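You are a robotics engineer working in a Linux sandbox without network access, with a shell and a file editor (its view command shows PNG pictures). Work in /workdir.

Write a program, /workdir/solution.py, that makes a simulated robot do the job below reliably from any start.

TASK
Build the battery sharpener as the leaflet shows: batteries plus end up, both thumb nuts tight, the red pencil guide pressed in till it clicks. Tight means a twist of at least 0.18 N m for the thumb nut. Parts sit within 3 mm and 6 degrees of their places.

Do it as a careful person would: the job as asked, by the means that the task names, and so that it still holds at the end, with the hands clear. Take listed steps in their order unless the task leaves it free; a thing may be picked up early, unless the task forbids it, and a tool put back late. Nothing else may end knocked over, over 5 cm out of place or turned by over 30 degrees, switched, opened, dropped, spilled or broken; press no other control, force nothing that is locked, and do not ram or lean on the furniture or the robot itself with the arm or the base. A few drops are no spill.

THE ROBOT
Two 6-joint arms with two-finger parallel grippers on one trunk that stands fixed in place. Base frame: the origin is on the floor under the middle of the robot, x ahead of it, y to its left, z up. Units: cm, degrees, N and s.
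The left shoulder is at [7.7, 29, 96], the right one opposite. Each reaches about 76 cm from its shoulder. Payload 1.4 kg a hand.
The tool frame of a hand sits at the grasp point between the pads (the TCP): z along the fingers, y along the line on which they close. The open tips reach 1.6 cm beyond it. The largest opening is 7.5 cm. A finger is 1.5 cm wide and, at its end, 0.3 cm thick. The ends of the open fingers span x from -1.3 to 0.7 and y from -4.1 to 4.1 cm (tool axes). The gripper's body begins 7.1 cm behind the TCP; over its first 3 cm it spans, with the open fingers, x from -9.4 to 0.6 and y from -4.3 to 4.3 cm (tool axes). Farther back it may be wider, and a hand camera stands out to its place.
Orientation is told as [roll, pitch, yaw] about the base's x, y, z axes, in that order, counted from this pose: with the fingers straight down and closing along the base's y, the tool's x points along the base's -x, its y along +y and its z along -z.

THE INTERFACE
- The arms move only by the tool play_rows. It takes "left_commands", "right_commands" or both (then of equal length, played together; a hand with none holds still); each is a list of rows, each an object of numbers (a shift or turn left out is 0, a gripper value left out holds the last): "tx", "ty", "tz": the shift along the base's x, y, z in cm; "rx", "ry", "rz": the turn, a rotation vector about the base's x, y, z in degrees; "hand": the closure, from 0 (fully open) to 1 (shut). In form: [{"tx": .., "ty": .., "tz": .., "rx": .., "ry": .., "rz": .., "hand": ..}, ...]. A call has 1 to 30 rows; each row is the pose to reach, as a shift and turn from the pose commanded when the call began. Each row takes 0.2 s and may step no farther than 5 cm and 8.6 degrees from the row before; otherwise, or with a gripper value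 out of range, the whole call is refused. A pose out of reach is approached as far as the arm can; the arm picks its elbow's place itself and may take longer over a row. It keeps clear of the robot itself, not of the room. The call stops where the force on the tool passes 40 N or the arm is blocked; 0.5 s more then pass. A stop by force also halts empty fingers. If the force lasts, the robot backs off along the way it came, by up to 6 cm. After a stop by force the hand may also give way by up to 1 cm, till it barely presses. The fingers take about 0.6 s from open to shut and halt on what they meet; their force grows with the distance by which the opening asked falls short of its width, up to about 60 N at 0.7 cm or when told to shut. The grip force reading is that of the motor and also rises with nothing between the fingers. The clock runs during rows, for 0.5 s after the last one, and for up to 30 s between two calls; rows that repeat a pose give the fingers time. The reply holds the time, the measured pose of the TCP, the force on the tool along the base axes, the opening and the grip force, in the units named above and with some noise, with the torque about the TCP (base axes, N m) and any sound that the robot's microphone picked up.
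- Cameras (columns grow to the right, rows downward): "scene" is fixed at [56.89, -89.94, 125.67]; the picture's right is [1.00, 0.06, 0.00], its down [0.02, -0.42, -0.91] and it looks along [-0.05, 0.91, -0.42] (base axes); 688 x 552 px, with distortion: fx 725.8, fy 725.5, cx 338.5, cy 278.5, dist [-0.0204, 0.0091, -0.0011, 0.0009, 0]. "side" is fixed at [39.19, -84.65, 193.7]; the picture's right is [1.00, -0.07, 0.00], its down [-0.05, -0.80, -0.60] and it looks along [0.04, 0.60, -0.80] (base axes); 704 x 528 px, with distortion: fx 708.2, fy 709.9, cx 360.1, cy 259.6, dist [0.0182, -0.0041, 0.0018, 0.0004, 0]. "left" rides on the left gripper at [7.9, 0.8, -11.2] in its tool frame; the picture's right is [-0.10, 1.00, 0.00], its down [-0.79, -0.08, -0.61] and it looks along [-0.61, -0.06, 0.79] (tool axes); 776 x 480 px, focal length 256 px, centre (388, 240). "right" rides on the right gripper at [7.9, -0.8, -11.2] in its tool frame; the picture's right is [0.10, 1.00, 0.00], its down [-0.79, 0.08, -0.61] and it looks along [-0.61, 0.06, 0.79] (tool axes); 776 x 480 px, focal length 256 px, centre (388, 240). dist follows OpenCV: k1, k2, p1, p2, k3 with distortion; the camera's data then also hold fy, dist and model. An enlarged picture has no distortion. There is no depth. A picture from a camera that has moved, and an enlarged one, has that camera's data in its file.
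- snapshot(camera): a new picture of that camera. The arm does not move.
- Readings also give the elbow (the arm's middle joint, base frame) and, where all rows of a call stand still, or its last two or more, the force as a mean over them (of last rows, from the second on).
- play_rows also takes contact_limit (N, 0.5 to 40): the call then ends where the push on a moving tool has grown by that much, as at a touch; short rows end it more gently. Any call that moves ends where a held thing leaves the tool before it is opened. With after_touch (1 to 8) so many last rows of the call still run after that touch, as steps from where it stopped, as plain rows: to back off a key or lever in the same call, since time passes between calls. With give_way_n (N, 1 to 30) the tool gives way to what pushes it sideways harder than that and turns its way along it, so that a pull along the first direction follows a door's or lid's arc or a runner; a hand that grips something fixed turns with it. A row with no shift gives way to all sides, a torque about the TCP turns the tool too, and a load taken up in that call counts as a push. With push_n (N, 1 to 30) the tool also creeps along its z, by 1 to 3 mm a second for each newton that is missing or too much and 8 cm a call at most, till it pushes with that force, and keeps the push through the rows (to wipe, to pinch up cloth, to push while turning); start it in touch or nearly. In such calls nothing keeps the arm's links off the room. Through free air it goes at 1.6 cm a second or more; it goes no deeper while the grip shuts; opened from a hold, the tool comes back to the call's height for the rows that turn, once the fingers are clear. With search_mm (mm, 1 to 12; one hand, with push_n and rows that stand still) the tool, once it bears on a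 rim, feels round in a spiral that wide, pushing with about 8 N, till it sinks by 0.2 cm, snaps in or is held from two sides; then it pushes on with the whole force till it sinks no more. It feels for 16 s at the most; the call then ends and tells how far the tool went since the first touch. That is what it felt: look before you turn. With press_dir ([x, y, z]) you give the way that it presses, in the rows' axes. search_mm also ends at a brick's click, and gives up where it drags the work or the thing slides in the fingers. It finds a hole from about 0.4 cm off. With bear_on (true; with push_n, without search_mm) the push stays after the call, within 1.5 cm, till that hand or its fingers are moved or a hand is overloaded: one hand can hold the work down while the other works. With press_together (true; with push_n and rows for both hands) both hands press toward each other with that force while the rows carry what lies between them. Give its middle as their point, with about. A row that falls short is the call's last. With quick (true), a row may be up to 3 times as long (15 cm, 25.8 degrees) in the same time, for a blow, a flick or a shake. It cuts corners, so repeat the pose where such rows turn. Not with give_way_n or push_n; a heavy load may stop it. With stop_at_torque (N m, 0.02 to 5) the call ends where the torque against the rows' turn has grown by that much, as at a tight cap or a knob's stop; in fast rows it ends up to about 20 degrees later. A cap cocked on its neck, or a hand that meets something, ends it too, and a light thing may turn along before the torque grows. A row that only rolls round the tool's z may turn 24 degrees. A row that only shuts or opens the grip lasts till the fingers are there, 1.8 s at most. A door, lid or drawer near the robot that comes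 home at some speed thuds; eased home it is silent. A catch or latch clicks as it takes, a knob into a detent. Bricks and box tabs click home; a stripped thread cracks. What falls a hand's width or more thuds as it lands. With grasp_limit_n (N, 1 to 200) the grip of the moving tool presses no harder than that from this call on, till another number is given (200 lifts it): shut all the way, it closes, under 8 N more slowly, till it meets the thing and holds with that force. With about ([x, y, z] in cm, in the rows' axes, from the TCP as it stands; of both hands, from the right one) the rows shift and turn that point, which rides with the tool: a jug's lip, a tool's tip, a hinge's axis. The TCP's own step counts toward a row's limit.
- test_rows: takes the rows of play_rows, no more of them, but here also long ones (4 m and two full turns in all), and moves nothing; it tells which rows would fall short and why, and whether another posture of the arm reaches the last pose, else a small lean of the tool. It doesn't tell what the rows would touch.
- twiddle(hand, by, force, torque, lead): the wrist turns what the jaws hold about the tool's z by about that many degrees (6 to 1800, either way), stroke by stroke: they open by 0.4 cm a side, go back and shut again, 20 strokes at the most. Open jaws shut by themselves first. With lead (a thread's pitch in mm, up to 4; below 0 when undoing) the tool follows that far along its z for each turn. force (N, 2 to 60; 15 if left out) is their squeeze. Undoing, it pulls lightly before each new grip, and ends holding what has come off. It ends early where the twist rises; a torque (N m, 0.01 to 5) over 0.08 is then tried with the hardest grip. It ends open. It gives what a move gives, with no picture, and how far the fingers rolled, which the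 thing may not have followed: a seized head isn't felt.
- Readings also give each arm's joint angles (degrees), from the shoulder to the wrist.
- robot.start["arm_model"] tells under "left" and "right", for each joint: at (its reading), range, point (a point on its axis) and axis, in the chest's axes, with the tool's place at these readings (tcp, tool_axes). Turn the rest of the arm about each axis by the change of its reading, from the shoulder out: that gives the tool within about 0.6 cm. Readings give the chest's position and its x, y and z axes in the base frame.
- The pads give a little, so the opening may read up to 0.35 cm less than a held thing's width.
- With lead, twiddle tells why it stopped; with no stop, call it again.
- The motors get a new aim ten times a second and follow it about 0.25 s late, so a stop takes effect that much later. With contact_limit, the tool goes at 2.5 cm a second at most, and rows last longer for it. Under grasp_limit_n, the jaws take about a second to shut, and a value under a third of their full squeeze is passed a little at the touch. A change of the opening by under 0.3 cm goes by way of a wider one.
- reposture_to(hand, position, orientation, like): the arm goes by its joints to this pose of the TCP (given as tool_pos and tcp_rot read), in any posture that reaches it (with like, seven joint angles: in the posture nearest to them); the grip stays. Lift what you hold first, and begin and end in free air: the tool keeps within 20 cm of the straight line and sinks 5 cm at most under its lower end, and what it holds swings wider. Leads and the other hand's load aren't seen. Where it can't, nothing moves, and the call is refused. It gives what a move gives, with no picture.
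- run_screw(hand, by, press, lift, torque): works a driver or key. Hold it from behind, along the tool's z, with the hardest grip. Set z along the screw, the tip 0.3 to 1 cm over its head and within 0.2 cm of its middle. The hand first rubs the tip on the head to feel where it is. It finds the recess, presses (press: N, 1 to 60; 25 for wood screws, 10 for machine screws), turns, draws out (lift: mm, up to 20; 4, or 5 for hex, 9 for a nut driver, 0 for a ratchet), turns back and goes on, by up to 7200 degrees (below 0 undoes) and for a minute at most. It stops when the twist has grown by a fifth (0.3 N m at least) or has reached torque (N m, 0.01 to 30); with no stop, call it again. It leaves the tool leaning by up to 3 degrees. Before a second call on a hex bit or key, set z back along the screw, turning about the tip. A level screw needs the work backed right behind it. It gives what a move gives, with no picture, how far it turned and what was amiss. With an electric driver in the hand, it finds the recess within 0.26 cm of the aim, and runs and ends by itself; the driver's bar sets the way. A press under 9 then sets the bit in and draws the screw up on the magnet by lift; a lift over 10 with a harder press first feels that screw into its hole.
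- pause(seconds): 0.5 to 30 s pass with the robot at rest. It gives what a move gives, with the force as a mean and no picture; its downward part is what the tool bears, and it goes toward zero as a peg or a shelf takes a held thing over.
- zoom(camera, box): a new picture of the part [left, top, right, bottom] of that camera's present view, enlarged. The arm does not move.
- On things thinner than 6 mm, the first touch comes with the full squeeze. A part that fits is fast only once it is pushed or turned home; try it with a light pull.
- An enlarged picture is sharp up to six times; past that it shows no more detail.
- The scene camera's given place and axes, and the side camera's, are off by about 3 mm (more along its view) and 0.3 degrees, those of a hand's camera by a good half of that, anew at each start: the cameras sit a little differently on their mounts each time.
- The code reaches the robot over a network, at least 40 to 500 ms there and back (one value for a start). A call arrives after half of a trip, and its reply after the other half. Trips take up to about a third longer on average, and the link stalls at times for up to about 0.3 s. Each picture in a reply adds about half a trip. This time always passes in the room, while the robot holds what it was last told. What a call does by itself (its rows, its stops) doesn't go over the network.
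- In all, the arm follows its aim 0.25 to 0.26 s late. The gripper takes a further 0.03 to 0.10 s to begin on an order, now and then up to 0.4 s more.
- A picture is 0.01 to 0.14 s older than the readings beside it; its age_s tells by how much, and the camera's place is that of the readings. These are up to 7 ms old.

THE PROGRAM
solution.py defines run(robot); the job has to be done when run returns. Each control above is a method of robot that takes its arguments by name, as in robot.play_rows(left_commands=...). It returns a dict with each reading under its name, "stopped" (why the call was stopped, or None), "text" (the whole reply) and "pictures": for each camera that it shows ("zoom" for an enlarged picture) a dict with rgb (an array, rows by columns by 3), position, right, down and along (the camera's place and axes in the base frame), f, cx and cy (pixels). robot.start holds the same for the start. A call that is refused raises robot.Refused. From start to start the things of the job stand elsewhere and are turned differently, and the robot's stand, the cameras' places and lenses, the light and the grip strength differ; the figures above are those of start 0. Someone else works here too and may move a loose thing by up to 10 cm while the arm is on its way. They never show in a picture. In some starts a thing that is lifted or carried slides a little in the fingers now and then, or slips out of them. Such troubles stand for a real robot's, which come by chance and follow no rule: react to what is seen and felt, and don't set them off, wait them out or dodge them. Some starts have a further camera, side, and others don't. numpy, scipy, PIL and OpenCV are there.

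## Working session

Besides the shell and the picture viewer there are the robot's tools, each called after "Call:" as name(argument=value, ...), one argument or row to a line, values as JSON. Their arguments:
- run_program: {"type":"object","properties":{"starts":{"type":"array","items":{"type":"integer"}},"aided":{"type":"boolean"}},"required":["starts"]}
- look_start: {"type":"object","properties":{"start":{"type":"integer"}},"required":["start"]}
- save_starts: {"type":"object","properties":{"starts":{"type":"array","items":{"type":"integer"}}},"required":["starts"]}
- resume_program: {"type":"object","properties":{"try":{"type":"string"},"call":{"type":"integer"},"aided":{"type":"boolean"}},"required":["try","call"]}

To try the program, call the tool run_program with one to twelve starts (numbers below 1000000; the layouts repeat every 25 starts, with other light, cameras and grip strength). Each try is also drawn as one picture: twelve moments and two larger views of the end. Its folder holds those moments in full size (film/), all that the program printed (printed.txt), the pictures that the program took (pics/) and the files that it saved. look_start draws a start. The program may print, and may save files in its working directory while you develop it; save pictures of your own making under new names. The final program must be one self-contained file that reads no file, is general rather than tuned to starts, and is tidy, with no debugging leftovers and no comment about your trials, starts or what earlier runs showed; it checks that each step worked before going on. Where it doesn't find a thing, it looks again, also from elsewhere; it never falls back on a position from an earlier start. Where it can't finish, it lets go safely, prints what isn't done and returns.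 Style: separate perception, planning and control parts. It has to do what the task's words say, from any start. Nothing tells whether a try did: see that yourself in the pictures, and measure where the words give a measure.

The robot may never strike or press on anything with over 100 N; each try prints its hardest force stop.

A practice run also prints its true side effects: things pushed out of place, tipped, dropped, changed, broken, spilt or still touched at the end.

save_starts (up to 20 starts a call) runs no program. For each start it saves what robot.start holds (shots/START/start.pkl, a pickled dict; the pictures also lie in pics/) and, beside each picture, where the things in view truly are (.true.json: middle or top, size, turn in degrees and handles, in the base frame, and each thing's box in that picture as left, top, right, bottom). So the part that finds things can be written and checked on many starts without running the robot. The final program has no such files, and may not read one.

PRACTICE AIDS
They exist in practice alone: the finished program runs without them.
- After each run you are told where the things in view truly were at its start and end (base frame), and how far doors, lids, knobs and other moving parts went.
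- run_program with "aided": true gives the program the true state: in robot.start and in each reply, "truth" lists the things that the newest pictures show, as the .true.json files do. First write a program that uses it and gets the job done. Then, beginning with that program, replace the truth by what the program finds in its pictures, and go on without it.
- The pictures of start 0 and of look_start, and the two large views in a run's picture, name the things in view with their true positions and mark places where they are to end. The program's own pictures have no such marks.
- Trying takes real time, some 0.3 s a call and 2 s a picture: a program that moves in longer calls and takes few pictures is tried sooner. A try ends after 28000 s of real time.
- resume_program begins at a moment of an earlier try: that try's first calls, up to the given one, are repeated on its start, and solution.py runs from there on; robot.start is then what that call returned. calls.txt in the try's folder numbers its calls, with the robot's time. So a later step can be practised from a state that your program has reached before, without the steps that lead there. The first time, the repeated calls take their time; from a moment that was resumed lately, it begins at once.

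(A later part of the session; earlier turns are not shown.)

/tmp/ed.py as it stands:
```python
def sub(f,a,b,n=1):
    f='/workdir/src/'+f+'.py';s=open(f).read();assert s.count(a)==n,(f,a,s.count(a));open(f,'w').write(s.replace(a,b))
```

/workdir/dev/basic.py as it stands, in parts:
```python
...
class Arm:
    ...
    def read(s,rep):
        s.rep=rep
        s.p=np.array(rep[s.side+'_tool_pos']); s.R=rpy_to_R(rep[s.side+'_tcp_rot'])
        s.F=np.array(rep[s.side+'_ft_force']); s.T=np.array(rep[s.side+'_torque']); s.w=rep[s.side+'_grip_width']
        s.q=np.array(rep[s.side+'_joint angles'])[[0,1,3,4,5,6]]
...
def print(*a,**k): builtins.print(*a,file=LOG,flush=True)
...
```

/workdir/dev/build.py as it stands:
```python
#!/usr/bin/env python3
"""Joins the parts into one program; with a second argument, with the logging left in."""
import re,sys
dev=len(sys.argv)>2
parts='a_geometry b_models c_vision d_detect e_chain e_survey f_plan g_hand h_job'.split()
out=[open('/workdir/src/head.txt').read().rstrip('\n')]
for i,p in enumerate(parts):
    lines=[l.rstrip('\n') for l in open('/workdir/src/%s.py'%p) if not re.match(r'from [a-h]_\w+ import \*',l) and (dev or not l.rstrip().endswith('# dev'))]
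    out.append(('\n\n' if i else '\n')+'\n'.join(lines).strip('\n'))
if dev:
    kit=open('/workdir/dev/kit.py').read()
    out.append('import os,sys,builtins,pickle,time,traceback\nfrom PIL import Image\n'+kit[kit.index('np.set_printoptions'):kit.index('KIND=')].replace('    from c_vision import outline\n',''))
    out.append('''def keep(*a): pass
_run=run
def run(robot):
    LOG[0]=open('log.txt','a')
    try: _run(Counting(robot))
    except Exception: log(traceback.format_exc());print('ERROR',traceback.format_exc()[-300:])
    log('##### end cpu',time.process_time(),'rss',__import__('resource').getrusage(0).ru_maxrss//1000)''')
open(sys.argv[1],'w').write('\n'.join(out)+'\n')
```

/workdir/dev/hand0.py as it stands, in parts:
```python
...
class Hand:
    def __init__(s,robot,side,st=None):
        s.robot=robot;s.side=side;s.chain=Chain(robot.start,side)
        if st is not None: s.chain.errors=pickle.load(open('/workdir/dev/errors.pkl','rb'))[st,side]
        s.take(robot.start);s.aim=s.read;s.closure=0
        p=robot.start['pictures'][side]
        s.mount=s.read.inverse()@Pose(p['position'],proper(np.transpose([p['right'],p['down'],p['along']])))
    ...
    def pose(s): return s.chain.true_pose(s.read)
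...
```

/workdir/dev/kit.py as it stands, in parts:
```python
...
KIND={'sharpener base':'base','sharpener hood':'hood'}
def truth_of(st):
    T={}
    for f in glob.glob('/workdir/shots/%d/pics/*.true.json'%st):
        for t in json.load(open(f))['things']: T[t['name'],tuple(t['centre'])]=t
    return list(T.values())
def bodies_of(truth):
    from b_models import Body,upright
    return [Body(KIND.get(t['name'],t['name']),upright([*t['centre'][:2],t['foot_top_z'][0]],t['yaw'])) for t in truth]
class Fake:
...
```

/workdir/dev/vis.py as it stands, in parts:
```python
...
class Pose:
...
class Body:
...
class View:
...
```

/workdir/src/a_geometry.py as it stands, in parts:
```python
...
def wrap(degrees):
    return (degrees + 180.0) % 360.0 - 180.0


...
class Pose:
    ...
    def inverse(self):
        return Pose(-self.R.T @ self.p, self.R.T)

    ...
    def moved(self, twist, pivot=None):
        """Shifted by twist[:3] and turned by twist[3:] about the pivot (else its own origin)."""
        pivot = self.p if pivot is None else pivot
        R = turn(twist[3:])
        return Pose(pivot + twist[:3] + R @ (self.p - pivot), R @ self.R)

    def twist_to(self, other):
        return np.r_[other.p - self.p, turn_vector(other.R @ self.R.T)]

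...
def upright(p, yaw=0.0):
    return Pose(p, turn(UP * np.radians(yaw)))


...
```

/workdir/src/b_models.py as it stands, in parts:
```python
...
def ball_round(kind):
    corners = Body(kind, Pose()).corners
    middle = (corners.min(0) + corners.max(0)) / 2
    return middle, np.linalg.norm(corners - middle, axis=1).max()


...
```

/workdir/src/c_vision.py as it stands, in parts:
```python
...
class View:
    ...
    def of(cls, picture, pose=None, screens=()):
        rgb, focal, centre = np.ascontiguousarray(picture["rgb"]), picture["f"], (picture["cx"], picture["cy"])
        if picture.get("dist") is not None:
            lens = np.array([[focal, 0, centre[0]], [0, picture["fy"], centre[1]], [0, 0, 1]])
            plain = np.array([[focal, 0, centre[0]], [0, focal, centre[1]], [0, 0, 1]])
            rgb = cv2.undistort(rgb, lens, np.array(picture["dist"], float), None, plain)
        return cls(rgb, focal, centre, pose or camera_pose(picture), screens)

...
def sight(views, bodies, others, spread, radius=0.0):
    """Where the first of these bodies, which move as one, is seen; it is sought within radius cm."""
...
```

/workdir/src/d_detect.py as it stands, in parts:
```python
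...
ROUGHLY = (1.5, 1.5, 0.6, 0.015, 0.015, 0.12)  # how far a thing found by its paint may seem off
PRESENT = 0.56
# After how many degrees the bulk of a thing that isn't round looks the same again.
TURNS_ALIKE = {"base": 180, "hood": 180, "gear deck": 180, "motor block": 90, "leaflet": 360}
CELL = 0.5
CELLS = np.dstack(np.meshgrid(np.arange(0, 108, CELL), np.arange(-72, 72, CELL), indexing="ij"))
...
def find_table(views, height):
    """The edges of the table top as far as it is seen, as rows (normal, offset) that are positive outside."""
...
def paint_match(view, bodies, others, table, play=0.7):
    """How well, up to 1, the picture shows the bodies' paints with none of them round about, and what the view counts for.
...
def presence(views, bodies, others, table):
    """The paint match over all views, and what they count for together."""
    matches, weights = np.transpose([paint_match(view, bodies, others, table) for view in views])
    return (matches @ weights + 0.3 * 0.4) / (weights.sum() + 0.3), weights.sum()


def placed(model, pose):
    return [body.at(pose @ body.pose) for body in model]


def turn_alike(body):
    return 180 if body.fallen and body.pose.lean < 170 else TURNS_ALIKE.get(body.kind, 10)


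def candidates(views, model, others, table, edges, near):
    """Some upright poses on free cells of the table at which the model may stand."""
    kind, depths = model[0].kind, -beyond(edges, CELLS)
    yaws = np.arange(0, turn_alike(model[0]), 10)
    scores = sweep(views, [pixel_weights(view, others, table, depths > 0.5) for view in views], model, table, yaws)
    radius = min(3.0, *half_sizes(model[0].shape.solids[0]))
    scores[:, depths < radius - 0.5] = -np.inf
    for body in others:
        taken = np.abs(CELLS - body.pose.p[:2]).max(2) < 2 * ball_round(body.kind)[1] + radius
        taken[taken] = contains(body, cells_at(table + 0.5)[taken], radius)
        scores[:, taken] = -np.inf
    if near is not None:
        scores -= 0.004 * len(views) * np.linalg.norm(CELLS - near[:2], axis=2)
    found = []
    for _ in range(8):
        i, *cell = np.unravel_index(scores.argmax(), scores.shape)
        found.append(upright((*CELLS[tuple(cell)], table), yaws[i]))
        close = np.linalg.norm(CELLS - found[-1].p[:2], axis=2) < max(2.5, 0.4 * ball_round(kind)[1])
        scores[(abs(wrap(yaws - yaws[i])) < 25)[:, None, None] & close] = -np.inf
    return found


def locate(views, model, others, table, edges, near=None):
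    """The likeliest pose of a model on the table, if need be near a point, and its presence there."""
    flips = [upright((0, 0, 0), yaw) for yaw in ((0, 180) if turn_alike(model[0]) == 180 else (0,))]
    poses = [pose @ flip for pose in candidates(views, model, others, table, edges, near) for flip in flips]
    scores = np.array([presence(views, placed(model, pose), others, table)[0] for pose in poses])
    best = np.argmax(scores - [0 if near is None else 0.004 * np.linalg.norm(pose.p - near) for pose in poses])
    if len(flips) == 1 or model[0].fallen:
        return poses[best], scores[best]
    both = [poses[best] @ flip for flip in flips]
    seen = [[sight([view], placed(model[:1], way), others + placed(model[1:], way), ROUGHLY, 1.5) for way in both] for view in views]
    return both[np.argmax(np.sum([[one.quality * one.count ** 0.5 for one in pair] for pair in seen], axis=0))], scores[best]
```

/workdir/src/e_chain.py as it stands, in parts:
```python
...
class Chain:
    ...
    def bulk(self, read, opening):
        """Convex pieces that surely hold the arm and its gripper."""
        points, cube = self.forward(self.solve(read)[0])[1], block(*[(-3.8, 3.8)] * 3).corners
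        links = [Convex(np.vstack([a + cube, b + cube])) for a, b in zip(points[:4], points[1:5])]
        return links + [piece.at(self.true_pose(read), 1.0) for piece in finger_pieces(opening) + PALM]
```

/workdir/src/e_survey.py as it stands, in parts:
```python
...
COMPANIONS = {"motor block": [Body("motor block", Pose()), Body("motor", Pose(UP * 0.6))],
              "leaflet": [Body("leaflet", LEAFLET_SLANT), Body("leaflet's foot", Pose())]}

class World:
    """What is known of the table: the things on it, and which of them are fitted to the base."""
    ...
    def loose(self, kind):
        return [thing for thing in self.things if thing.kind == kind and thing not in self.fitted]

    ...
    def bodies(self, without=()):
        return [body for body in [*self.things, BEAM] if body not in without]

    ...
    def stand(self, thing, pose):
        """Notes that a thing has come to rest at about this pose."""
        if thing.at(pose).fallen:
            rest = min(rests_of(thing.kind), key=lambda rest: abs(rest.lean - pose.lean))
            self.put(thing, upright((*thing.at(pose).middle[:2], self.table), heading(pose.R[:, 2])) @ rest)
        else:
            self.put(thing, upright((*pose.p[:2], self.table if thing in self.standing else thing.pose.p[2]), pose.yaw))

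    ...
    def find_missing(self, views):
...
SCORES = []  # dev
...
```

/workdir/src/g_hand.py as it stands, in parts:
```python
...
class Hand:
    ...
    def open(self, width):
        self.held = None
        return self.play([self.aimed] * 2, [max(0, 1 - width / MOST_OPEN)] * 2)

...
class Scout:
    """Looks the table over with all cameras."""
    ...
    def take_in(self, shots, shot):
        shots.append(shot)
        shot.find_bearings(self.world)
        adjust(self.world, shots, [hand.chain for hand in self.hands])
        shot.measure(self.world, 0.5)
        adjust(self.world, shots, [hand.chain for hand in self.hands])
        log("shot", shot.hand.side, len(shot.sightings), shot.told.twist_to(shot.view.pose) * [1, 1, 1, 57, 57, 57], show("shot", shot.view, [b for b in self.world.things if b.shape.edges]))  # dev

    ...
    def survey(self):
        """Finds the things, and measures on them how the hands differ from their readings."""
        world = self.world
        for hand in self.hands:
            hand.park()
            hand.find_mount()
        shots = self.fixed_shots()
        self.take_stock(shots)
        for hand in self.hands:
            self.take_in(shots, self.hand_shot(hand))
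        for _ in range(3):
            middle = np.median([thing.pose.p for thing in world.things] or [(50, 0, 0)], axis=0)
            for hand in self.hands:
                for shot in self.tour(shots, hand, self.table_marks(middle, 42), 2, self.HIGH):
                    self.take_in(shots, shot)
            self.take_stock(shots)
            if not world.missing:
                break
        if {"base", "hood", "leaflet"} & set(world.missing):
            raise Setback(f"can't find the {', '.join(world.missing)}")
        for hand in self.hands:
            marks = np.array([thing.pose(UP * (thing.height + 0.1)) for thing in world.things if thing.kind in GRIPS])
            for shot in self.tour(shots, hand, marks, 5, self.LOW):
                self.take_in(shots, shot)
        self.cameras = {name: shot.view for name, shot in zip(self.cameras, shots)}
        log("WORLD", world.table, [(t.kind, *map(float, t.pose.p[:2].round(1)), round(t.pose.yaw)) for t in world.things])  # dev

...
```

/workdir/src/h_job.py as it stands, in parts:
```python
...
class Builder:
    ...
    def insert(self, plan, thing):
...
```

```bash
cd /workdir; python3 dev/build.py solution.py; mkdir -p /tmp/sv; for s in 20 21 45 46 27 30 33 36; do cp runs/029_start$s/survey.pkl /tmp/sv/$s.pkl; grep -a WORLD runs/029_start$s/log.txt | grep -o "('cutter head[^)]*)"; done; ls -la /tmp/sv
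cat > dev/sv.py <<'E'
from kit import *
from h_job import *
def load(st):
    d=pickle.load(open('/tmp/sv/%d.pkl'%st,'rb'))
    allv=[View(*v) for v in d['views']]
    stocks=[(t,[View(*d['views'][i][:3],p,s) for i,(p,s) in enumerate(L)]) for t,L in d['stocks']]
    return d['world'],allv,stocks,bodies_of([t for t in d['truth'] if KIND.get(t['name'],t['name']) in SHAPES])
STARTS=[20,21,45,46,27,30,33,36]
E
cat > /tmp/t3.py <<'E'
import sys;sys.path.insert(0,'/workdir/dev')
from sv import *
def job(st):
    w,allv,stocks,T=load(st);table,views=stocks[-1];out=['== %d %d views'%(st,len(views))]
    kind='cutter head';true=[b for b in T if b.kind==kind][0]
    others=[t for t in w.things if t.kind not in (kind,'spacer')]
    model=[Body(kind,Pose())]
    C=candidates(views,model,others,table,w.table_edges,None)+[upright((*true.pose.p[:2],table))]
    for p in C:
        b=placed(model,p);pm=[paint_match(v,b,others,table) for v in views]
        pr=presence(views,b,others,table)
        if pr[0]<.5 and np.linalg.norm((p.p-true.pose.p)[:2])>2: continue
        S=[sight([v],b,others,ROUGHLY,0.8) if m[1]>0 else None for v,m in zip(views,pm)]
        out.append('%s d%.1f pres %.2f w%.1f '%(p.p[:2],np.linalg.norm((p.p-true.pose.p)[:2]),*pr)+' '.join('%.2f/%.1f/q%.2f'%(*m,s.quality) for m,s in zip(pm,S) if s))
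    return '\n'.join(out)
import multiprocessing as mp
with mp.Pool(2) as p:
    for o in p.imap(job,STARTS): print(o)
E
python3 /tmp/t3.py
```

```text
('cutter head', 71.5, 1.5, 0)
('cutter head', 72.9, 31.3, 0)
('cutter head', 37.3, -30.5, 0)
('cutter head', 35.1, -19.7, 0)
('cutter head', 38.0, 11.8, 0)
('cutter head', 47.4, -15.0, 0)
('cutter head', 49.8, -20.9, 0)
('cutter head', 48.6, -11.0, 0)
total 160840
drwxr-xr-x 2 agent agent     4096 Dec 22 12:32 .
drwxrwxrwt 9 root  root      4096 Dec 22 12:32 ..
-rw-r--r-- 1 agent agent 20582969 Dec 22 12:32 20.pkl
-rw-r--r-- 1 agent agent 20582945 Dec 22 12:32 21.pkl
-rw-r--r-- 1 agent agent 20582993 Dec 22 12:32 27.pkl
-rw-r--r-- 1 agent agent 20582993 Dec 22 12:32 30.pkl
-rw-r--r-- 1 agent agent 20582969 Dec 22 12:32 33.pkl
-rw-r--r-- 1 agent agent 20583017 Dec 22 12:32 36.pkl
-rw-r--r-- 1 agent agent 20582969 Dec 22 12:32 45.pkl
-rw-r--r-- 1 agent agent 20582993 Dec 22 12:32 46.pkl
== 20 8 views
[ 37.5 -30. ] d0.1 pres 0.78 w2.7 0.85/0.7/q0.75 0.76/0.6/q0.61 0.88/0.8/q0.66 0.78/0.6/q0.55
[75. 45.] d84.0 pres 0.55 w2.6 0.54/0.6/q0.03 0.64/0.4/q0.17 0.56/0.2/q0.14 0.54/0.6/q0.09 0.63/0.3/q0.08 0.53/0.4/q0.16
[72.5 45. ] d82.9 pres 0.55 w2.5 0.53/0.6/q0.05 0.62/0.5/q0.14 0.55/0.4/q0.04 0.53/0.6/q0.10 0.62/0.4/q0.62
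[97.5  8. ] d71.2 pres 0.56 w1.8 0.57/0.3/q0.15 0.57/0.5/q0.11 0.54/0.6/q0.09 0.70/0.4/q0.22
[ 98.  -67.5] d71.2 pres 0.53 w1.7 0.53/0.4/q0.17 0.55/0.3/q0.12 0.57/0.4/q0.16 0.55/0.5/q0.10
[97.5  5.5] d69.9 pres 0.53 w1.4 0.56/0.3/q0.15 0.59/0.5/q0.08 0.53/0.6/q0.13
[ 98.  -63.5] d69.2 pres 0.53 w2.1 0.52/0.6/q0.14 0.57/0.4/q0.13 0.57/0.3/q0.48 0.61/0.3/q0.21 0.51/0.5/q0.11
[ 37.4 -30.1] d0.0 pres 0.78 w2.7 0.85/0.7/q0.75 0.76/0.6/q0.61 0.87/0.8/q0.67 0.78/0.6/q0.55
== 21 8 views
[ 35.5 -19.5] d0.2 pres 0.76 w4.6 0.74/1.0/q0.54 0.76/0.7/q0.64 0.78/0.6/q0.54 0.84/0.8/q0.67 0.76/0.7/q0.58 0.81/0.7/q0.68
[91.  0.] d59.0 pres 0.64 w0.6 0.75/0.6/q0.17
[ 97.  -33.5] d63.2 pres 0.53 w3.3 0.52/0.8/q0.05 0.60/0.7/q0.13 0.52/0.4/q0.05 0.51/0.4/q0.19 0.57/0.6/q0.11 0.51/0.4/q0.04
[ 97. -31.] d62.7 pres 0.51 w3.4 0.52/0.8/q0.09 0.53/0.7/q0.12 0.52/0.4/q0.23 0.50/0.4/q0.16 0.50/0.6/q0.07 0.51/0.4/q0.04
[92.   2.5] d60.9 pres 0.61 w0.5 0.73/0.5/q0.29
[ 97. -36.] d63.8 pres 0.52 w2.5 0.54/0.8/q0.07 0.58/0.5/q0.22 0.53/0.4/q0.10 0.51/0.4/q0.22 0.51/0.4/q0.25
[ 35.3 -19.6] d0.0 pres 0.76 w4.6 0.74/1.0/q0.54 0.76/0.7/q0.58 0.78/0.6/q0.55 0.84/0.8/q0.67 0.76/0.7/q0.60 0.81/0.8/q0.65
== 45 8 views
[ 37.  -30.5] d0.6 pres 0.78 w5.1 0.72/1.0/q0.60 0.75/0.6/q0.52 0.77/0.6/q0.53 0.90/0.8/q0.60 0.76/0.6/q0.60 0.79/0.6/q0.49 0.87/0.9/q0.58
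[ 93.5 -30.5] d56.1 pres 0.55 w1.4 0.51/0.7/q0.37 0.65/0.7/q0.21
[88.  -2.5] d57.6 pres 0.54 w1.2 0.62/0.8/q0.22 0.48/0.4/q0.39
[ 93.5 -28. ] d56.1 pres 0.55 w0.7 0.62/0.7/q0.21
[ 90. -12.] d55.6 pres 0.55 w0.8 0.61/0.8/q0.21
[ 92. -22.] d55.2 pres 0.55 w0.7 0.62/0.7/q0.18
[89.5 -9.5] d56.0 pres 0.55 w0.8 0.61/0.8/q0.21
[ 37.4 -30.1] d0.0 pres 0.78 w5.1 0.73/1.0/q0.61 0.75/0.6/q0.56 0.77/0.6/q0.53 0.90/0.8/q0.58 0.76/0.6/q0.61 0.78/0.6/q0.50 0.88/0.8/q0.59
== 46 8 views
[ 35.  -19.5] d0.3 pres 0.78 w5.6 0.76/0.9/q0.55 0.82/0.7/q0.60 0.74/0.6/q0.61 0.88/0.8/q0.55 0.69/0.9/q0.71 0.82/0.7/q0.61 0.90/0.9/q0.61
[91.   1.5] d59.6 pres 0.51 w0.7 0.55/0.7/q0.15
[92.  4.] d61.4 pres 0.51 w0.7 0.55/0.7/q0.14
[ 35.3 -19.6] d0.0 pres 0.78 w5.5 0.76/0.9/q0.55 0.82/0.7/q0.59 0.75/0.6/q0.62 0.88/0.8/q0.52 0.69/0.9/q0.70 0.82/0.7/q0.61 0.89/0.9/q0.61
== 27 8 views
[38. 12.] d0.4 pres 0.76 w3.9 0.73/0.9/q0.50 0.78/0.7/q0.60 0.78/0.6/q0.47 0.81/0.9/q0.74 0.84/0.7/q0.56
[93.5 34. ] d59.4 pres 0.50 w1.5 0.57/0.8/q0.04 0.47/0.7/q0.73
[92.5 27. ] d56.2 pres 0.51 w0.7 0.56/0.7/q0.03
[ 96.5 -36.5] d75.6 pres 0.51 w1.9 0.46/0.5/q0.13 0.58/0.3/q0.15 0.57/0.3/q0.00 0.54/0.3/q0.15 0.54/0.5/q0.10
[38.4 11.8] d0.0 pres 0.76 w3.8 0.74/0.9/q0.50 0.79/0.7/q0.60 0.78/0.6/q0.47 0.81/0.9/q0.75 0.85/0.7/q0.55
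== 30 8 views
[ 47. -15.] d0.8 pres 0.77 w4.5 0.82/0.4/q0.56 0.79/0.7/q0.61 0.76/0.5/q0.53 0.82/0.6/q0.48 0.75/0.9/q0.64 0.79/0.7/q0.53 0.85/0.7/q0.61
[ 96.5 -15.5] d48.7 pres 0.50 w0.9 0.54/0.9/q0.09
[ 47.8 -14.9] d0.0 pres 0.75 w4.5 0.77/0.5/q0.55 0.77/0.7/q0.62 0.70/0.5/q0.54 0.83/0.6/q0.53 0.72/0.9/q0.62 0.77/0.7/q0.56 0.85/0.7/q0.58
== 33 8 views
[ 49.5 -21. ] d0.4 pres 0.76 w4.7 0.76/0.8/q0.46 0.77/0.8/q0.64 0.72/0.5/q0.46 0.82/0.6/q0.54 0.72/0.6/q0.51 0.77/0.6/q0.53 0.87/0.8/q0.74
[96.5 -2.5] d50.1 pres 0.50 w1.3 0.49/0.6/q0.30 0.57/0.7/q0.26
[97. -9.] d48.6 pres 0.54 w1.8 0.45/0.6/q0.21 0.68/0.8/q0.18 0.51/0.3/q0.37
[ 49.9 -21. ] d0.0 pres 0.76 w4.8 0.76/0.8/q0.45 0.77/0.8/q0.64 0.73/0.5/q0.49 0.81/0.6/q0.52 0.72/0.6/q0.53 0.77/0.6/q0.57 0.87/0.9/q0.74
== 36 8 views
[ 48.5 -11. ] d0.2 pres 0.76 w4.8 0.74/1.0/q0.59 0.81/0.7/q0.54 0.74/0.5/q0.52 0.80/0.6/q0.51 0.75/0.6/q0.55 0.81/0.7/q0.64 0.83/0.7/q0.62
[59. 60.] d71.8 pres 0.53 w4.2 0.52/0.6/q0.05 0.56/0.5/q0.04 0.58/0.7/q0.15 0.49/0.4/q0.05 0.52/0.7/q0.07 0.50/0.6/q0.04 0.57/0.8/q0.04
[95.  -4.5] d46.8 pres 0.53 w1.1 0.58/0.4/q0.51 0.57/0.7/q0.19
[61.5 60. ] d72.2 pres 0.52 w4.3 0.52/0.6/q0.05 0.55/0.5/q0.04 0.58/0.6/q0.13 0.48/0.4/q0.04 0.50/1.0/q0.05 0.50/0.6/q0.04 0.54/0.7/q0.04
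[56.5 60. ] d71.5 pres 0.53 w3.1 0.52/0.6/q0.06 0.56/0.5/q0.04 0.57/0.7/q0.10 0.48/0.4/q0.05 0.53/0.6/q0.04 0.62/0.3/q0.10
[95. -2.] d47.2 pres 0.51 w0.7 0.55/0.7/q0.16
[ 48.7 -11.1] d0.0 pres 0.76 w4.8 0.74/1.0/q0.59 0.81/0.7/q0.54 0.74/0.5/q0.51 0.80/0.6/q0.51 0.75/0.6/q0.56 0.82/0.7/q0.63 0.84/0.7/q0.58
```

```bash
cd /workdir; cat > /tmp/t4.py <<'E'
import sys;sys.path.insert(0,'/workdir/dev')
from sv import *
import d_detect
def job(st):
    w0,allv,stocks,T=load(st);table,views=stocks[-1];out=['== %d %d views'%(st,len(views))]
    w=World();w.table=table;w.table_edges=find_table(views,table)
    old=d_detect.candidates
    def cand(views,model,others,table,edges,near):
        C=old(views,model,others,table,edges,near)
        if model[0].kind in('cutter head','leaflet'):
            for p in C:
                b=placed(model,p);pm=[paint_match(v,b,others,table) for v in views];pr=presence(views,b,others,table)
                S=[sight([v],b[:1],others,ROUGHLY,0.8) if m[1]>0 else None for v,m in zip(views,pm)]
                out.append('%s %s %.0f pres %.2f w%.1f '%(model[0].kind,p.p[:2],p.yaw,*pr)+' '.join('%.2f/%.1f/q%.2f'%(*m,s.quality) for m,s in zip(pm,S) if s))
        return C
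    d_detect.candidates=cand
    w.find_missing(views);d_detect.candidates=old
    out.append(str([(t.kind,t.pose.p,t.pose.yaw) for t in w.loose('leaflet')+w0.loose('leaflet')]))
    return '\n'.join(out)
import multiprocessing as mp
with mp.Pool(2) as p:
    for o in p.imap(job,STARTS[:2]): print(o)
E
time python3 /tmp/t4.py
```

```text
== 20 8 views
leaflet [ 84.5 -17. ] 90 pres 0.62 w3.4 0.64/0.6/q0.19 0.53/0.6/q0.28 0.58/0.1/q0.22 0.85/0.2/q0.00 0.64/0.5/q0.31 0.67/0.4/q0.40 0.59/0.5/q0.12 0.70/0.4/q0.27
leaflet [ 86. -14.] 120 pres 0.64 w3.6 0.68/0.6/q0.23 0.62/0.6/q0.49 0.61/0.2/q0.00 0.82/0.2/q0.00 0.60/0.6/q0.22 0.66/0.5/q0.20 0.61/0.5/q0.52 0.71/0.5/q0.24
leaflet [ 74. -17.] -90 pres 0.71 w3.6 0.85/0.5/q0.91 0.65/0.6/q0.90 0.85/0.3/q0.62 0.67/0.6/q0.80 0.64/0.5/q0.90 0.79/0.6/q0.90 0.80/0.6/q0.90
leaflet [ 86.5 -14.5] 60 pres 0.58 w3.5 0.61/0.6/q0.42 0.53/0.6/q0.25 0.44/0.1/q0.00 0.63/0.3/q0.12 0.59/0.5/q0.17 0.63/0.4/q0.29 0.57/0.5/q0.29 0.63/0.5/q0.21
leaflet [ 86. -10.] 150 pres 0.53 w3.6 0.57/0.6/q0.41 0.57/0.6/q0.32 0.53/0.1/q0.18 0.63/0.2/q0.00 0.52/0.6/q0.20 0.58/0.5/q0.27 0.55/0.5/q0.60 0.42/0.6/q0.21
leaflet [ 77.5 -19.5] -60 pres 0.70 w3.5 0.75/0.5/q0.22 0.78/0.6/q0.90 0.76/0.2/q0.58 0.69/0.6/q0.39 0.65/0.5/q0.59 0.75/0.5/q0.33 0.71/0.7/q0.46
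leaflet [ 94.5 -14.5] 90 pres 0.63 w3.2 0.67/0.6/q0.18 0.57/0.6/q0.41 0.37/0.1/q0.00 0.77/0.2/q0.00 0.64/0.4/q0.51 0.63/0.4/q0.42 0.64/0.4/q0.48 0.72/0.4/q0.77
leaflet [ 90.  -23.5] 120 pres 0.59 w3.4 0.61/0.6/q0.28 0.50/0.6/q0.19 0.65/0.2/q0.00 0.77/0.2/q0.51 0.56/0.5/q0.35 0.69/0.3/q0.19 0.59/0.5/q0.49 0.70/0.4/q0.23
cutter head [69.5  0. ] 0 pres 0.60 w3.9 0.63/0.6/q0.27 0.59/0.6/q0.19 0.56/0.7/q0.20 0.64/0.7/q0.18 0.65/0.5/q0.22 0.63/0.6/q0.26
cutter head [70.  -2.5] 0 pres 0.53 w4.1 0.53/0.6/q0.29 0.54/0.6/q0.36 0.60/0.2/q0.28 0.53/0.7/q0.22 0.53/0.7/q0.33 0.56/0.6/q0.27 0.55/0.7/q0.35
cutter head [70.5 -5. ] 0 pres 0.55 w4.3 0.56/0.6/q0.27 0.51/0.6/q0.36 0.59/0.3/q0.22 0.62/0.1/q0.00 0.55/0.7/q0.22 0.55/0.7/q0.25 0.58/0.6/q0.34 0.57/0.7/q0.22
cutter head [71.  -7.5] 0 pres 0.56 w4.6 0.56/0.6/q0.17 0.52/0.6/q0.18 0.58/0.4/q0.18 0.67/0.4/q0.28 0.54/0.7/q0.12 0.54/0.6/q0.11 0.60/0.6/q0.19 0.56/0.7/q0.14
cutter head [ 71.5 -10. ] 0 pres 0.56 w4.7 0.56/0.6/q0.10 0.52/0.6/q0.12 0.59/0.4/q0.20 0.61/0.4/q0.27 0.55/0.7/q0.22 0.56/0.6/q0.21 0.60/0.6/q0.13 0.56/0.7/q0.22
cutter head [71.5  1.5] 0 pres 0.64 w3.8 0.64/0.6/q0.23 0.59/0.6/q0.22 0.62/0.7/q0.18 0.74/0.7/q0.17 0.67/0.5/q0.21 0.65/0.6/q0.20
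cutter head [72. -1.] 0 pres 0.51 w3.8 0.48/0.6/q0.48 0.48/0.6/q0.35 0.46/0.7/q0.16 0.58/0.7/q0.16 0.56/0.5/q0.31 0.55/0.6/q0.16
cutter head [ 72.  -12.5] 0 pres 0.55 w4.7 0.57/0.6/q0.22 0.54/0.6/q0.23 0.56/0.4/q0.29 0.62/0.4/q0.27 0.54/0.7/q0.21 0.54/0.6/q0.30 0.60/0.6/q0.20 0.55/0.7/q0.25
[('leaflet', array([ 74.  , -17.  ,  74.43]), -90.00000000000001), ('leaflet', array([ 72.93, -18.8 ,  74.42]), -78.64996908494776)]
== 21 8 views
leaflet [82.5  8. ] 90 pres 0.58 w3.3 0.54/0.7/q0.13 0.41/0.5/q0.19 0.78/0.2/q0.18 0.68/0.1/q0.19 0.68/0.4/q0.16 0.67/0.5/q0.26 0.62/0.4/q0.29 0.65/0.5/q0.24
leaflet [81. 10.] 120 pres 0.58 w3.4 0.62/0.6/q0.22 0.54/0.6/q0.26 0.56/0.2/q0.23 0.68/0.1/q0.00 0.48/0.4/q0.18 0.60/0.6/q0.31 0.62/0.4/q0.56 0.69/0.5/q0.59
leaflet [71.5  8. ] -90 pres 0.69 w3.6 0.60/0.7/q0.79 0.60/0.6/q0.76 0.80/0.2/q0.90 0.74/0.1/q0.90 0.82/0.4/q0.76 0.79/0.6/q0.90 0.78/0.5/q0.89 0.74/0.6/q0.89
leaflet [84.5 14.5] 150 pres 0.54 w3.3 0.62/0.6/q0.70 0.50/0.6/q0.09 0.50/0.2/q0.18 0.51/0.4/q0.25 0.53/0.6/q0.19 0.56/0.4/q0.77 0.59/0.5/q0.31
leaflet [78.5  7.5] -60 pres 0.64 w3.3 0.63/0.7/q0.88 0.48/0.6/q0.52 0.75/0.3/q0.59 0.74/0.4/q0.37 0.68/0.5/q0.24 0.75/0.4/q0.29 0.68/0.5/q0.39
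leaflet [86.5 20. ] 180 pres 0.54 w3.3 0.59/0.6/q0.41 0.54/0.6/q0.33 0.64/0.2/q0.18 0.59/0.5/q0.15 0.60/0.6/q0.10 0.50/0.4/q0.29 0.43/0.5/q0.16
leaflet [83. 13.] 60 pres 0.52 w3.1 0.40/0.6/q0.09 0.40/0.6/q0.23 0.68/0.2/q0.00 0.67/0.4/q0.44 0.64/0.5/q0.33 0.57/0.4/q0.15 0.54/0.5/q0.20
leaflet [85.5  3. ] 60 pres 0.55 w3.1 0.44/0.7/q0.26 0.50/0.6/q0.50 0.73/0.2/q0.00 0.71/0.3/q0.46 0.58/0.5/q0.44 0.57/0.4/q0.30 0.63/0.4/q0.64
cutter head [68.  24.5] 0 pres 0.68 w4.6 0.70/0.7/q0.16 0.59/0.5/q0.24 0.67/0.5/q0.35 0.76/0.3/q0.39 0.67/0.6/q0.33 0.75/0.9/q0.14 0.74/0.5/q0.20 0.73/0.6/q0.20
cutter head [68.5 22. ] 0 pres 0.62 w4.5 0.67/0.7/q0.23 0.63/0.6/q0.23 0.66/0.5/q0.34 0.66/0.2/q0.30 0.62/0.6/q0.35 0.61/0.8/q0.32 0.62/0.5/q0.35 0.64/0.6/q0.31
cutter head [69.5 26.5] 0 pres 0.72 w4.5 0.69/0.7/q0.29 0.60/0.5/q0.25 0.76/0.5/q0.22 0.81/0.2/q0.35 0.77/0.6/q0.21 0.81/0.9/q0.15 0.74/0.5/q0.22 0.75/0.6/q0.19
cutter head [69.  19.5] 0 pres 0.65 w4.4 0.70/0.7/q0.30 0.63/0.6/q0.19 0.68/0.5/q0.24 0.68/0.1/q0.40 0.64/0.6/q0.17 0.68/0.8/q0.19 0.67/0.5/q0.23 0.67/0.6/q0.19
cutter head [69.5 17. ] 0 pres 0.66 w4.1 0.78/0.5/q0.18 0.58/0.6/q0.25 0.68/0.5/q0.15 0.65/0.6/q0.13 0.70/0.8/q0.15 0.69/0.5/q0.18 0.69/0.6/q0.22
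cutter head [89.5 -9. ] 0 pres 0.51 w1.3 0.45/0.3/q0.57 0.58/0.7/q0.17 0.50/0.4/q0.24
cutter head [70.  14.5] 0 pres 0.67 w4.2 0.78/0.7/q0.19 0.60/0.6/q0.19 0.68/0.5/q0.19 0.66/0.6/q0.21 0.72/0.7/q0.20 0.69/0.5/q0.12 0.70/0.6/q0.14
cutter head [ 89.5 -11.5] 0 pres 0.56 w1.0 0.65/0.7/q0.16 0.53/0.4/q0.33
[('leaflet', array([71.5 ,  8.  , 74.11]), -90.00000000000001), ('leaflet', array([71.62,  6.2 , 74.07]), -78.83772165687934)]
real	0m14.469s
user	0m28.074s
sys	0m0.266s
```

```bash
cd /workdir; ls runs/*/inspect_*.pkl | head -30; cat > /tmp/t5.py <<'E'
import sys;sys.path.insert(0,'/workdir/dev')
from sv import *
import d_detect
def edge(views,b,others,table):
    pm=[paint_match(v,b,others,table) for v in views]
    S=[(sight([v],[x for x in b if x.shape.edges],others,ROUGHLY,0.8),m[1]) for v,m in zip(views,pm) if m[1]>0]
    return (sum(s.quality*w for s,w in S)+.0)/(sum(w for s,w in S)+1e-6)
def job(st):
    w0,allv,stocks,T=load(st);rows=[]
    for k,(table,views) in enumerate(stocks):
        w=World();w.table=table;w.table_edges=find_table(views,table)
        old=d_detect.candidates
        def cand(views,model,others,table,edges,near):
            C=old(views,model,others,table,edges,near);kind=model[0].kind
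            tr=[b.pose.p for b in T if b.kind==kind] or [b.pose.p for b in w0.loose(kind)]
            for p in C:
                b=placed(model,p);pr=presence(views,b,others,table)
                d=min(np.linalg.norm((p.p-t)[:2]) for t in tr)
                if pr[0]>.5 and kind not in TURNS_ALIKE: rows.append((st,k,kind,d,pr[0],pr[1],edge(views,b,others,table)))
            return C
        d_detect.candidates=cand
        w.find_missing(views);d_detect.candidates=old
    return rows
import multiprocessing as mp
with mp.Pool(2) as p: R=sum(p.map(job,STARTS),[])
for k in (0,1):
  for kind in dict.fromkeys(INVENTORY):
    t=[r for r in R if r[1]==k and r[2]==kind and r[3]<2];f=[r for r in R if r[1]==k and r[2]==kind and r[3]>4 and r[4]>.56]
    if t: print(k,kind,'TRUE edge',np.sort([r[6] for r in t])[:6],'FALSE',[('%.2f/%.2f'%(r[4],r[6])) for r in sorted(f,key=lambda r:-r[6])[:5]])
E
time python3 /tmp/t5.py
```

```text
runs/025_start0/inspect_022.pkl
runs/025_start0/inspect_045.pkl
runs/025_start0/inspect_063.pkl
runs/025_start4/inspect_043.pkl
runs/025_start4/inspect_054.pkl
runs/026_start13/inspect_212.pkl
runs/026_start14/inspect_042.pkl
runs/026_start15/inspect_049.pkl
runs/026_start16/inspect_346.pkl
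runs/026_start16/inspect_356.pkl
runs/026_start16/inspect_366.pkl
runs/026_start16/inspect_376.pkl
runs/026_start18/inspect_123.pkl
runs/026_start18/inspect_133.pkl
runs/026_start18/inspect_143.pkl
0 battery TRUE edge [0.52 0.54 0.55 0.55 0.55 0.57] FALSE ['0.57/0.33', '0.61/0.23']
0 pencil guide TRUE edge [0.35 0.51 0.52 0.52 0.53 0.55] FALSE ['0.58/0.56', '0.68/0.52']
0 thumb nut TRUE edge [0.31 0.31 0.32 0.32 0.32 0.32] FALSE []
0 idler gear TRUE edge [0.27 0.29 0.3  0.33 0.34 0.34] FALSE ['0.68/0.33']
0 drive gear TRUE edge [0.27 0.32 0.33 0.33 0.34 0.34] FALSE ['0.59/0.35', '0.56/0.35', '0.62/0.33', '0.64/0.33', '0.61/0.32']
0 shavings cup TRUE edge [0.68 0.69 0.7  0.72 0.72 0.73] FALSE ['0.58/0.59', '0.67/0.39', '0.61/0.27']
0 ring gear TRUE edge [0.67 0.76 0.76 0.77 0.78 0.8 ] FALSE ['0.66/0.41']
0 spacer TRUE edge [0.41 0.41 0.41 0.51 0.51 0.53] FALSE ['0.58/0.69', '0.58/0.69', '0.58/0.69', '0.73/0.48', '0.73/0.48']
1 battery TRUE edge [0.53 0.53 0.54 0.54 0.54 0.54] FALSE ['0.57/0.27', '0.57/0.23', '0.57/0.23', '0.57/0.23', '0.57/0.23']
1 pencil guide TRUE edge [0.57 0.57 0.59 0.59 0.62 0.64] FALSE []
1 thumb nut TRUE edge [0.32 0.32 0.32 0.32 0.32 0.32] FALSE ['0.57/0.36', '0.57/0.36', '0.61/0.18', '0.61/0.18']
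1 idler gear TRUE edge [0.32 0.33 0.36 0.37 0.37 0.38] FALSE ['0.58/0.17']
1 drive gear TRUE edge [0.33 0.33 0.34 0.34 0.35 0.36] FALSE ['0.63/0.25', '0.61/0.24', '0.61/0.24', '0.62/0.23', '0.73/0.23']
1 shavings cup TRUE edge [0.61 0.69 0.69 0.69 0.72 0.72] FALSE []
1 ring gear TRUE edge [0.7  0.79 0.81 0.81 0.81 0.82] FALSE []
1 cutter head TRUE edge [0.56 0.57 0.57 0.57 0.58 0.61] FALSE ['0.62/0.30', '0.59/0.29', '0.60/0.25', '0.64/0.23', '0.68/0.23']
1 spacer TRUE edge [0.55 0.55 0.55 0.56 0.56 0.56] FALSE ['0.67/0.38', '0.67/0.38', '0.67/0.38', '0.68/0.37', '0.69/0.36']
real	2m8.802s
user	4m9.789s
sys	0m0.524s
```

```bash
cd /workdir/dev; python3 - <<'E'
from ed import sub
sub('d_detect','''    """The paint match over all views, and what they count for together."""
    matches, weights = np.transpose([paint_match(view, bodies, others, table) for view in views])
    return (matches @ weights + 0.3 * 0.4) / (weights.sum() + 0.3), weights.sum()
''','''    """The paint match over all views, marked down where a round part's edges don't show; and what the views count for."""
    matches, weights = np.transpose([paint_match(view, bodies, others, table) for view in views])
    score = (matches @ weights + 0.3 * 0.4) / (weights.sum() + 0.3)
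    if score > PRESENT - 0.06 and bodies[0].kind not in TURNS_ALIKE:
        best = np.argsort(-weights)[:min(5, np.count_nonzero(weights))]
        shown = np.average([sight([views[i]], bodies, others, ROUGHLY, 1.0).quality for i in best], weights=weights[best])
        toothed = any(isinstance(edge, Teeth) for edge in bodies[0].shape.edges)  # teeth blur from afar
        score -= max(0.0, (0.3 if toothed else 0.5) - shown)
    return score, weights.sum()
''')
sub('d_detect','''    """Some upright poses on free cells of the table at which the model may stand."""''','''    """Yields upright poses on free cells of the table at which the model may stand, the likeliest first."""''')
sub('d_detect','''    if near is not None:
        scores -= 0.004 * len(views) * np.linalg.norm(CELLS - near[:2], axis=2)
    found = []
    for _ in range(8):
        i, *cell = np.unravel_index(scores.argmax(), scores.shape)
        found.append(upright((*CELLS[tuple(cell)], table), yaws[i]))
        close = np.linalg.norm(CELLS - found[-1].p[:2], axis=2) < max(2.5, 0.4 * ball_round(kind)[1])
        scores[(abs(wrap(yaws - yaws[i])) < 25)[:, None, None] & close] = -np.inf
    return found
''','''    scores -= len(views) * remoteness(CELLS, near)
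    while True:
        i, *cell = np.unravel_index(scores.argmax(), scores.shape)
        yield upright((*CELLS[tuple(cell)], table), yaws[i])
        close = np.linalg.norm(CELLS - CELLS[tuple(cell)], axis=2) < max(2.5, 0.4 * ball_round(kind)[1])
        scores[(abs(wrap(yaws - yaws[i])) < 25)[:, None, None] & close] = -np.inf
''')
sub('d_detect','''def candidates(views,''','''def remoteness(points, near):
    """What it counts against the points that they lie away from the near one, if that is given."""
    return 0.0 if near is None else 0.004 * np.minimum(30, np.linalg.norm(points[..., :2] - near[:2], axis=-1))


def candidates(views,''')
s=open('/workdir/src/d_detect.py').read()
s=s[:s.index('def locate(')]+'''def squared_up(views, model, others, ways):
    """The one of these rough upright poses of a model that its edges bear out, put right by them."""
    seen = [[sight([view], placed(model[:1], way), others + placed(model[1:], way), ROUGHLY, 1.5) for view in views] for way in ways]
    way, sightings = max(zip(ways, seen), key=lambda pair: sum(one.quality * one.count ** 0.5 for one in pair[1]))
    twists = [way.twist_to(one.pose @ model[0].pose.inverse()) for one in sightings if one.quality > 0.5 and one.count > 30]
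    return way.moved(np.median(twists, axis=0) * (1, 1, 0, 0, 0, 1)) if twists else way


def locate(views, model, others, table, edges, near=None):
    """The likeliest pose of a model on the table, if need be near a point, and its presence there."""
    flips = [upright((0, 0, 0), yaw) for yaw in ((0, 180) if turn_alike(model[0]) == 180 else (0,))]
    spots, scores = candidates(views, model, others, table, edges, near), {}
    for _ in range(4):
        for pose in [spot @ flip for spot in itertools.islice(spots, 8) for flip in flips]:
            scores[pose] = presence(views, placed(model, pose), others, table)[0]
        if max(scores.values()) > PRESENT + 0.1:
            break
    best = max(scores, key=lambda pose: scores[pose] + (scores[pose] > PRESENT) - remoteness(pose.p, near))
    if model[0].kind in TURNS_ALIKE:
        return squared_up(views, model, others, [best @ flip for flip in flips]), scores[best]
    return best, scores[best]
'''
open('/workdir/src/d_detect.py','w').write(s)
sub('g_hand','''                self.take_in(shots, shot)
        self.cameras =''','''                self.take_in(shots, shot)
        world.find_missing([shot.view for shot in shots])
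        self.cameras =''')
E
sed -n 1,105p ../src/a_geometry.py | grep -n "class Pose" -A45
cat > /tmp/t6.py <<'E'
import sys;sys.path.insert(0,'/workdir/dev')
from sv import *
import e_survey
def rep(w,T,w0):
    bad=[];worst=0
    for t in w.things:
        tr=[b for b in T if b.kind==t.kind] or (w0.loose(t.kind) if w0 and t.kind!='cutter head' else [])
        if not tr or t.kind=="leaflet's foot": continue
        b=min(tr,key=lambda b:np.linalg.norm((b.pose.p-t.pose.p)[:2]));d=np.linalg.norm((b.pose.p-t.pose.p)[:2])
        y=abs(wrap(b.pose.yaw-t.pose.yaw)) if t.kind in ('base','hood','gear deck','leaflet') else 0
        if d>1.5 or y>4: bad.append('%s d%.1f y%.0f'%(t.kind,d,y))
    return 'missing %s bad %s low %s'%(w.missing,bad,sorted(e_survey.SCORES[-18:],key=lambda s:s[1])[:3])
def job(st):
    out=[]
    if st<20:
        r=Fake(st);w=World();hands=[Hand(r,s,w) for s in ('left','right')];sc=Scout(r,w,hands);w0=None
        stocks=[(74,[View.of(p,None,sc.bulk()) for n,p in r.start['pictures'].items() if n in('scene','side')])];T=bodies_of(truth_of(st))
    else: w0,allv,stocks,T=load(st)
    for k,(table,views) in enumerate(stocks):
        t0=time.time();w=World();w.table=table;w.table_edges=find_table(views,table);w.find_missing(views)
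        out.append('%d %dv %.0fs '%(st,len(views),time.time()-t0)+rep(w,T,w0))
    return '\n'.join(out)
import multiprocessing as mp
with mp.Pool(2) as p:
    for o in p.imap(job,STARTS+list(range(20))): print(o,flush=True)
E
time python3 /tmp/t6.py
```

```text
47:class Pose:
48-    """A rigid placement: position p and axes R."""
49-
50-    def __init__(self, p=(0, 0, 0), R=None):
51-        self.p = np.array(p, float)
52-        self.R = np.eye(3) if R is None else np.array(R, float)
53-
54-    def __matmul__(self, other):
55-        return Pose(self.p + self.R @ other.p, self.R @ other.R)
56-
57-    def __call__(self, points):
58-        return np.asarray(points) @ self.R.T + self.p
59-
60-    def inverse(self):
61-        return Pose(-self.R.T @ self.p, self.R.T)
62-
63-    def shifted(self, shift):
64-        return Pose(self.p + shift, self.R)
65-
66-    def lifted(self, height):
67-        return self.shifted(UP * height)
68-
69-    def moved(self, twist, pivot=None):
70-        """Shifted by twist[:3] and turned by twist[3:] about the pivot (else its own origin)."""
71-        pivot = self.p if pivot is None else pivot
72-        R = turn(twist[3:])
73-        return Pose(pivot + twist[:3] + R @ (self.p - pivot), R @ self.R)
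74-
75-    def twist_to(self, other):
76-        return np.r_[other.p - self.p, turn_vector(other.R @ self.R.T)]
77-
78-    @property
79-    def yaw(self):
80-        return heading(self.R[:, 0])
81-
82-    @property
83-    def lean(self):
84-        """Degrees between its z axis and the vertical."""
85-        return float(np.degrees(np.arccos(np.clip(self.R[2, 2], -1, 1))))
86-
87-
88-def upright(p, yaw=0.0):
89-    return Pose(p, turn(UP * np.radians(yaw)))
90-
91-
92-def tool_pose(p, yaw, tilt):
20 2v 9s missing ['cutter head', 'spacer'] bad ['battery d11.0 y0'] low [('cutter head', 0.56), ('spacer', 0.56), ('base', 0.6)]
20 8v 19s missing [] bad [] low [('base', 0.69), ('leaflet', 0.71), ('motor block', 0.73)]
21 2v 9s missing [] bad [] low [('leaflet', 0.57), ('motor block', 0.62), ('base', 0.63)]
21 8v 18s missing [] bad [] low [('leaflet', 0.69), ('motor block', 0.72), ('base', 0.73)]
45 2v 9s missing [] bad [] low [('motor block', 0.59), ('leaflet', 0.63), ('base', 0.65)]
45 8v 19s missing [] bad [] low [('motor block', 0.68), ('base', 0.7), ('leaflet', 0.7)]
46 2v 10s missing ['motor block'] bad ['leaflet d14.9 y13', 'gear deck d41.2 y55', 'spacer d1.8 y0'] low [('motor block', 0.54), ('leaflet', 0.57), ('gear deck', 0.58)]
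46 8v 18s missing [] bad [] low [('leaflet', 0.66), ('motor block', 0.67), ('base', 0.76)]
27 2v 8s missing [] bad ['cutter head d1.7 y0'] low [('leaflet', 0.59), ('base', 0.6), ('motor block', 0.62)]
27 8v 18s missing [] bad [] low [('base', 0.7), ('leaflet', 0.7), ('motor block', 0.72)]
30 2v 9s missing ['cutter head'] bad ['leaflet d6.4 y28', 'pencil guide d4.2 y0', 'idler gear d1.6 y0', 'spacer d1.7 y0'] low [('cutter head', 0.49), ('leaflet', 0.58), ('motor block', 0.59)]
30 8v 18s missing [] bad [] low [('leaflet', 0.67), ('base', 0.68), ('motor block', 0.71)]
33 2v 8s missing [] bad ['hood d0.8 y180'] low [('hood', 0.59), ('leaflet', 0.59), ('base', 0.67)]
33 8v 18s missing [] bad [] low [('leaflet', 0.71), ('base', 0.72), ('motor block', 0.76)]
36 2v 8s missing [] bad [] low [('leaflet', 0.58), ('spacer', 0.62), ('motor block', 0.65)]
36 8v 19s missing [] bad [] low [('leaflet', 0.72), ('motor block', 0.72), ('base', 0.73)]
0 2v 8s missing [] bad [] low [('leaflet', 0.57), ('motor block', 0.66), ('base', 0.67)]
1 2v 7s missing [] bad [] low [('motor block', 0.64), ('hood', 0.68), ('base', 0.68)]
2 2v 8s missing [] bad [] low [('leaflet', 0.62), ('base', 0.63), ('pencil guide', 0.66)]
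3 2v 9s missing ['battery'] bad [] low [('battery', 0.54), ('spacer', 0.57), ('spacer', 0.61)]
4 2v 9s missing ['cutter head'] bad ['battery d1.7 y0', 'battery d1.6 y0', 'idler gear d2.6 y0', 'spacer d39.2 y0'] low [('cutter head', 0.5), ('leaflet', 0.59), ('motor block', 0.61)]
5 2v 8s missing [] bad [] low [('motor block', 0.64), ('battery', 0.67), ('base', 0.69)]
6 2v 7s missing [] bad ['idler gear d1.9 y0'] low [('leaflet', 0.65), ('pencil guide', 0.67), ('base', 0.69)]
7 2v 9s missing ['cutter head'] bad ['gear deck d47.2 y114'] low [('cutter head', 0.5), ('motor block', 0.57), ('gear deck', 0.59)]
8 2v 8s missing [] bad [] low [('pencil guide', 0.56), ('base', 0.61), ('leaflet', 0.62)]
9 2v 7s missing [] bad [] low [('leaflet', 0.67), ('motor block', 0.69), ('cutter head', 0.7)]
10 2v 8s missing [] bad [] low [('battery', 0.6), ('cutter head', 0.65), ('motor block', 0.66)]
11 2v 6s missing [] bad [] low [('motor block', 0.67), ('leaflet', 0.7), ('base', 0.71)]
12 2v 8s missing ['cutter head'] bad [] low [('cutter head', 0.49), ('leaflet', 0.61), ('motor block', 0.63)]
13 2v 8s missing [] bad [] low [('battery', 0.62), ('motor block', 0.64), ('battery', 0.66)]
14 2v 7s missing [] bad [] low [('base', 0.62), ('spacer', 0.63), ('spacer', 0.66)]
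15 2v 7s missing [] bad [] low [('leaflet', 0.62), ('motor block', 0.62), ('base', 0.68)]
16 2v 8s missing [] bad [] low [('leaflet', 0.63), ('base', 0.64), ('motor block', 0.66)]
17 2v 8s missing [] bad [] low [('leaflet', 0.57), ('base', 0.65), ('motor block', 0.65)]
18 2v 7s missing [] bad [] low [('motor block', 0.57), ('leaflet', 0.6), ('battery', 0.63)]
19 2v 7s missing ['leaflet', 'gear deck', 'drive gear', 'cutter head'] bad ['battery d1.5 y0'] low [('cutter head', 0.47), ('drive gear', 0.49), ('gear deck', 0.5)]
real	3m6.257s
user	6m7.691s
sys	0m0.601s
```

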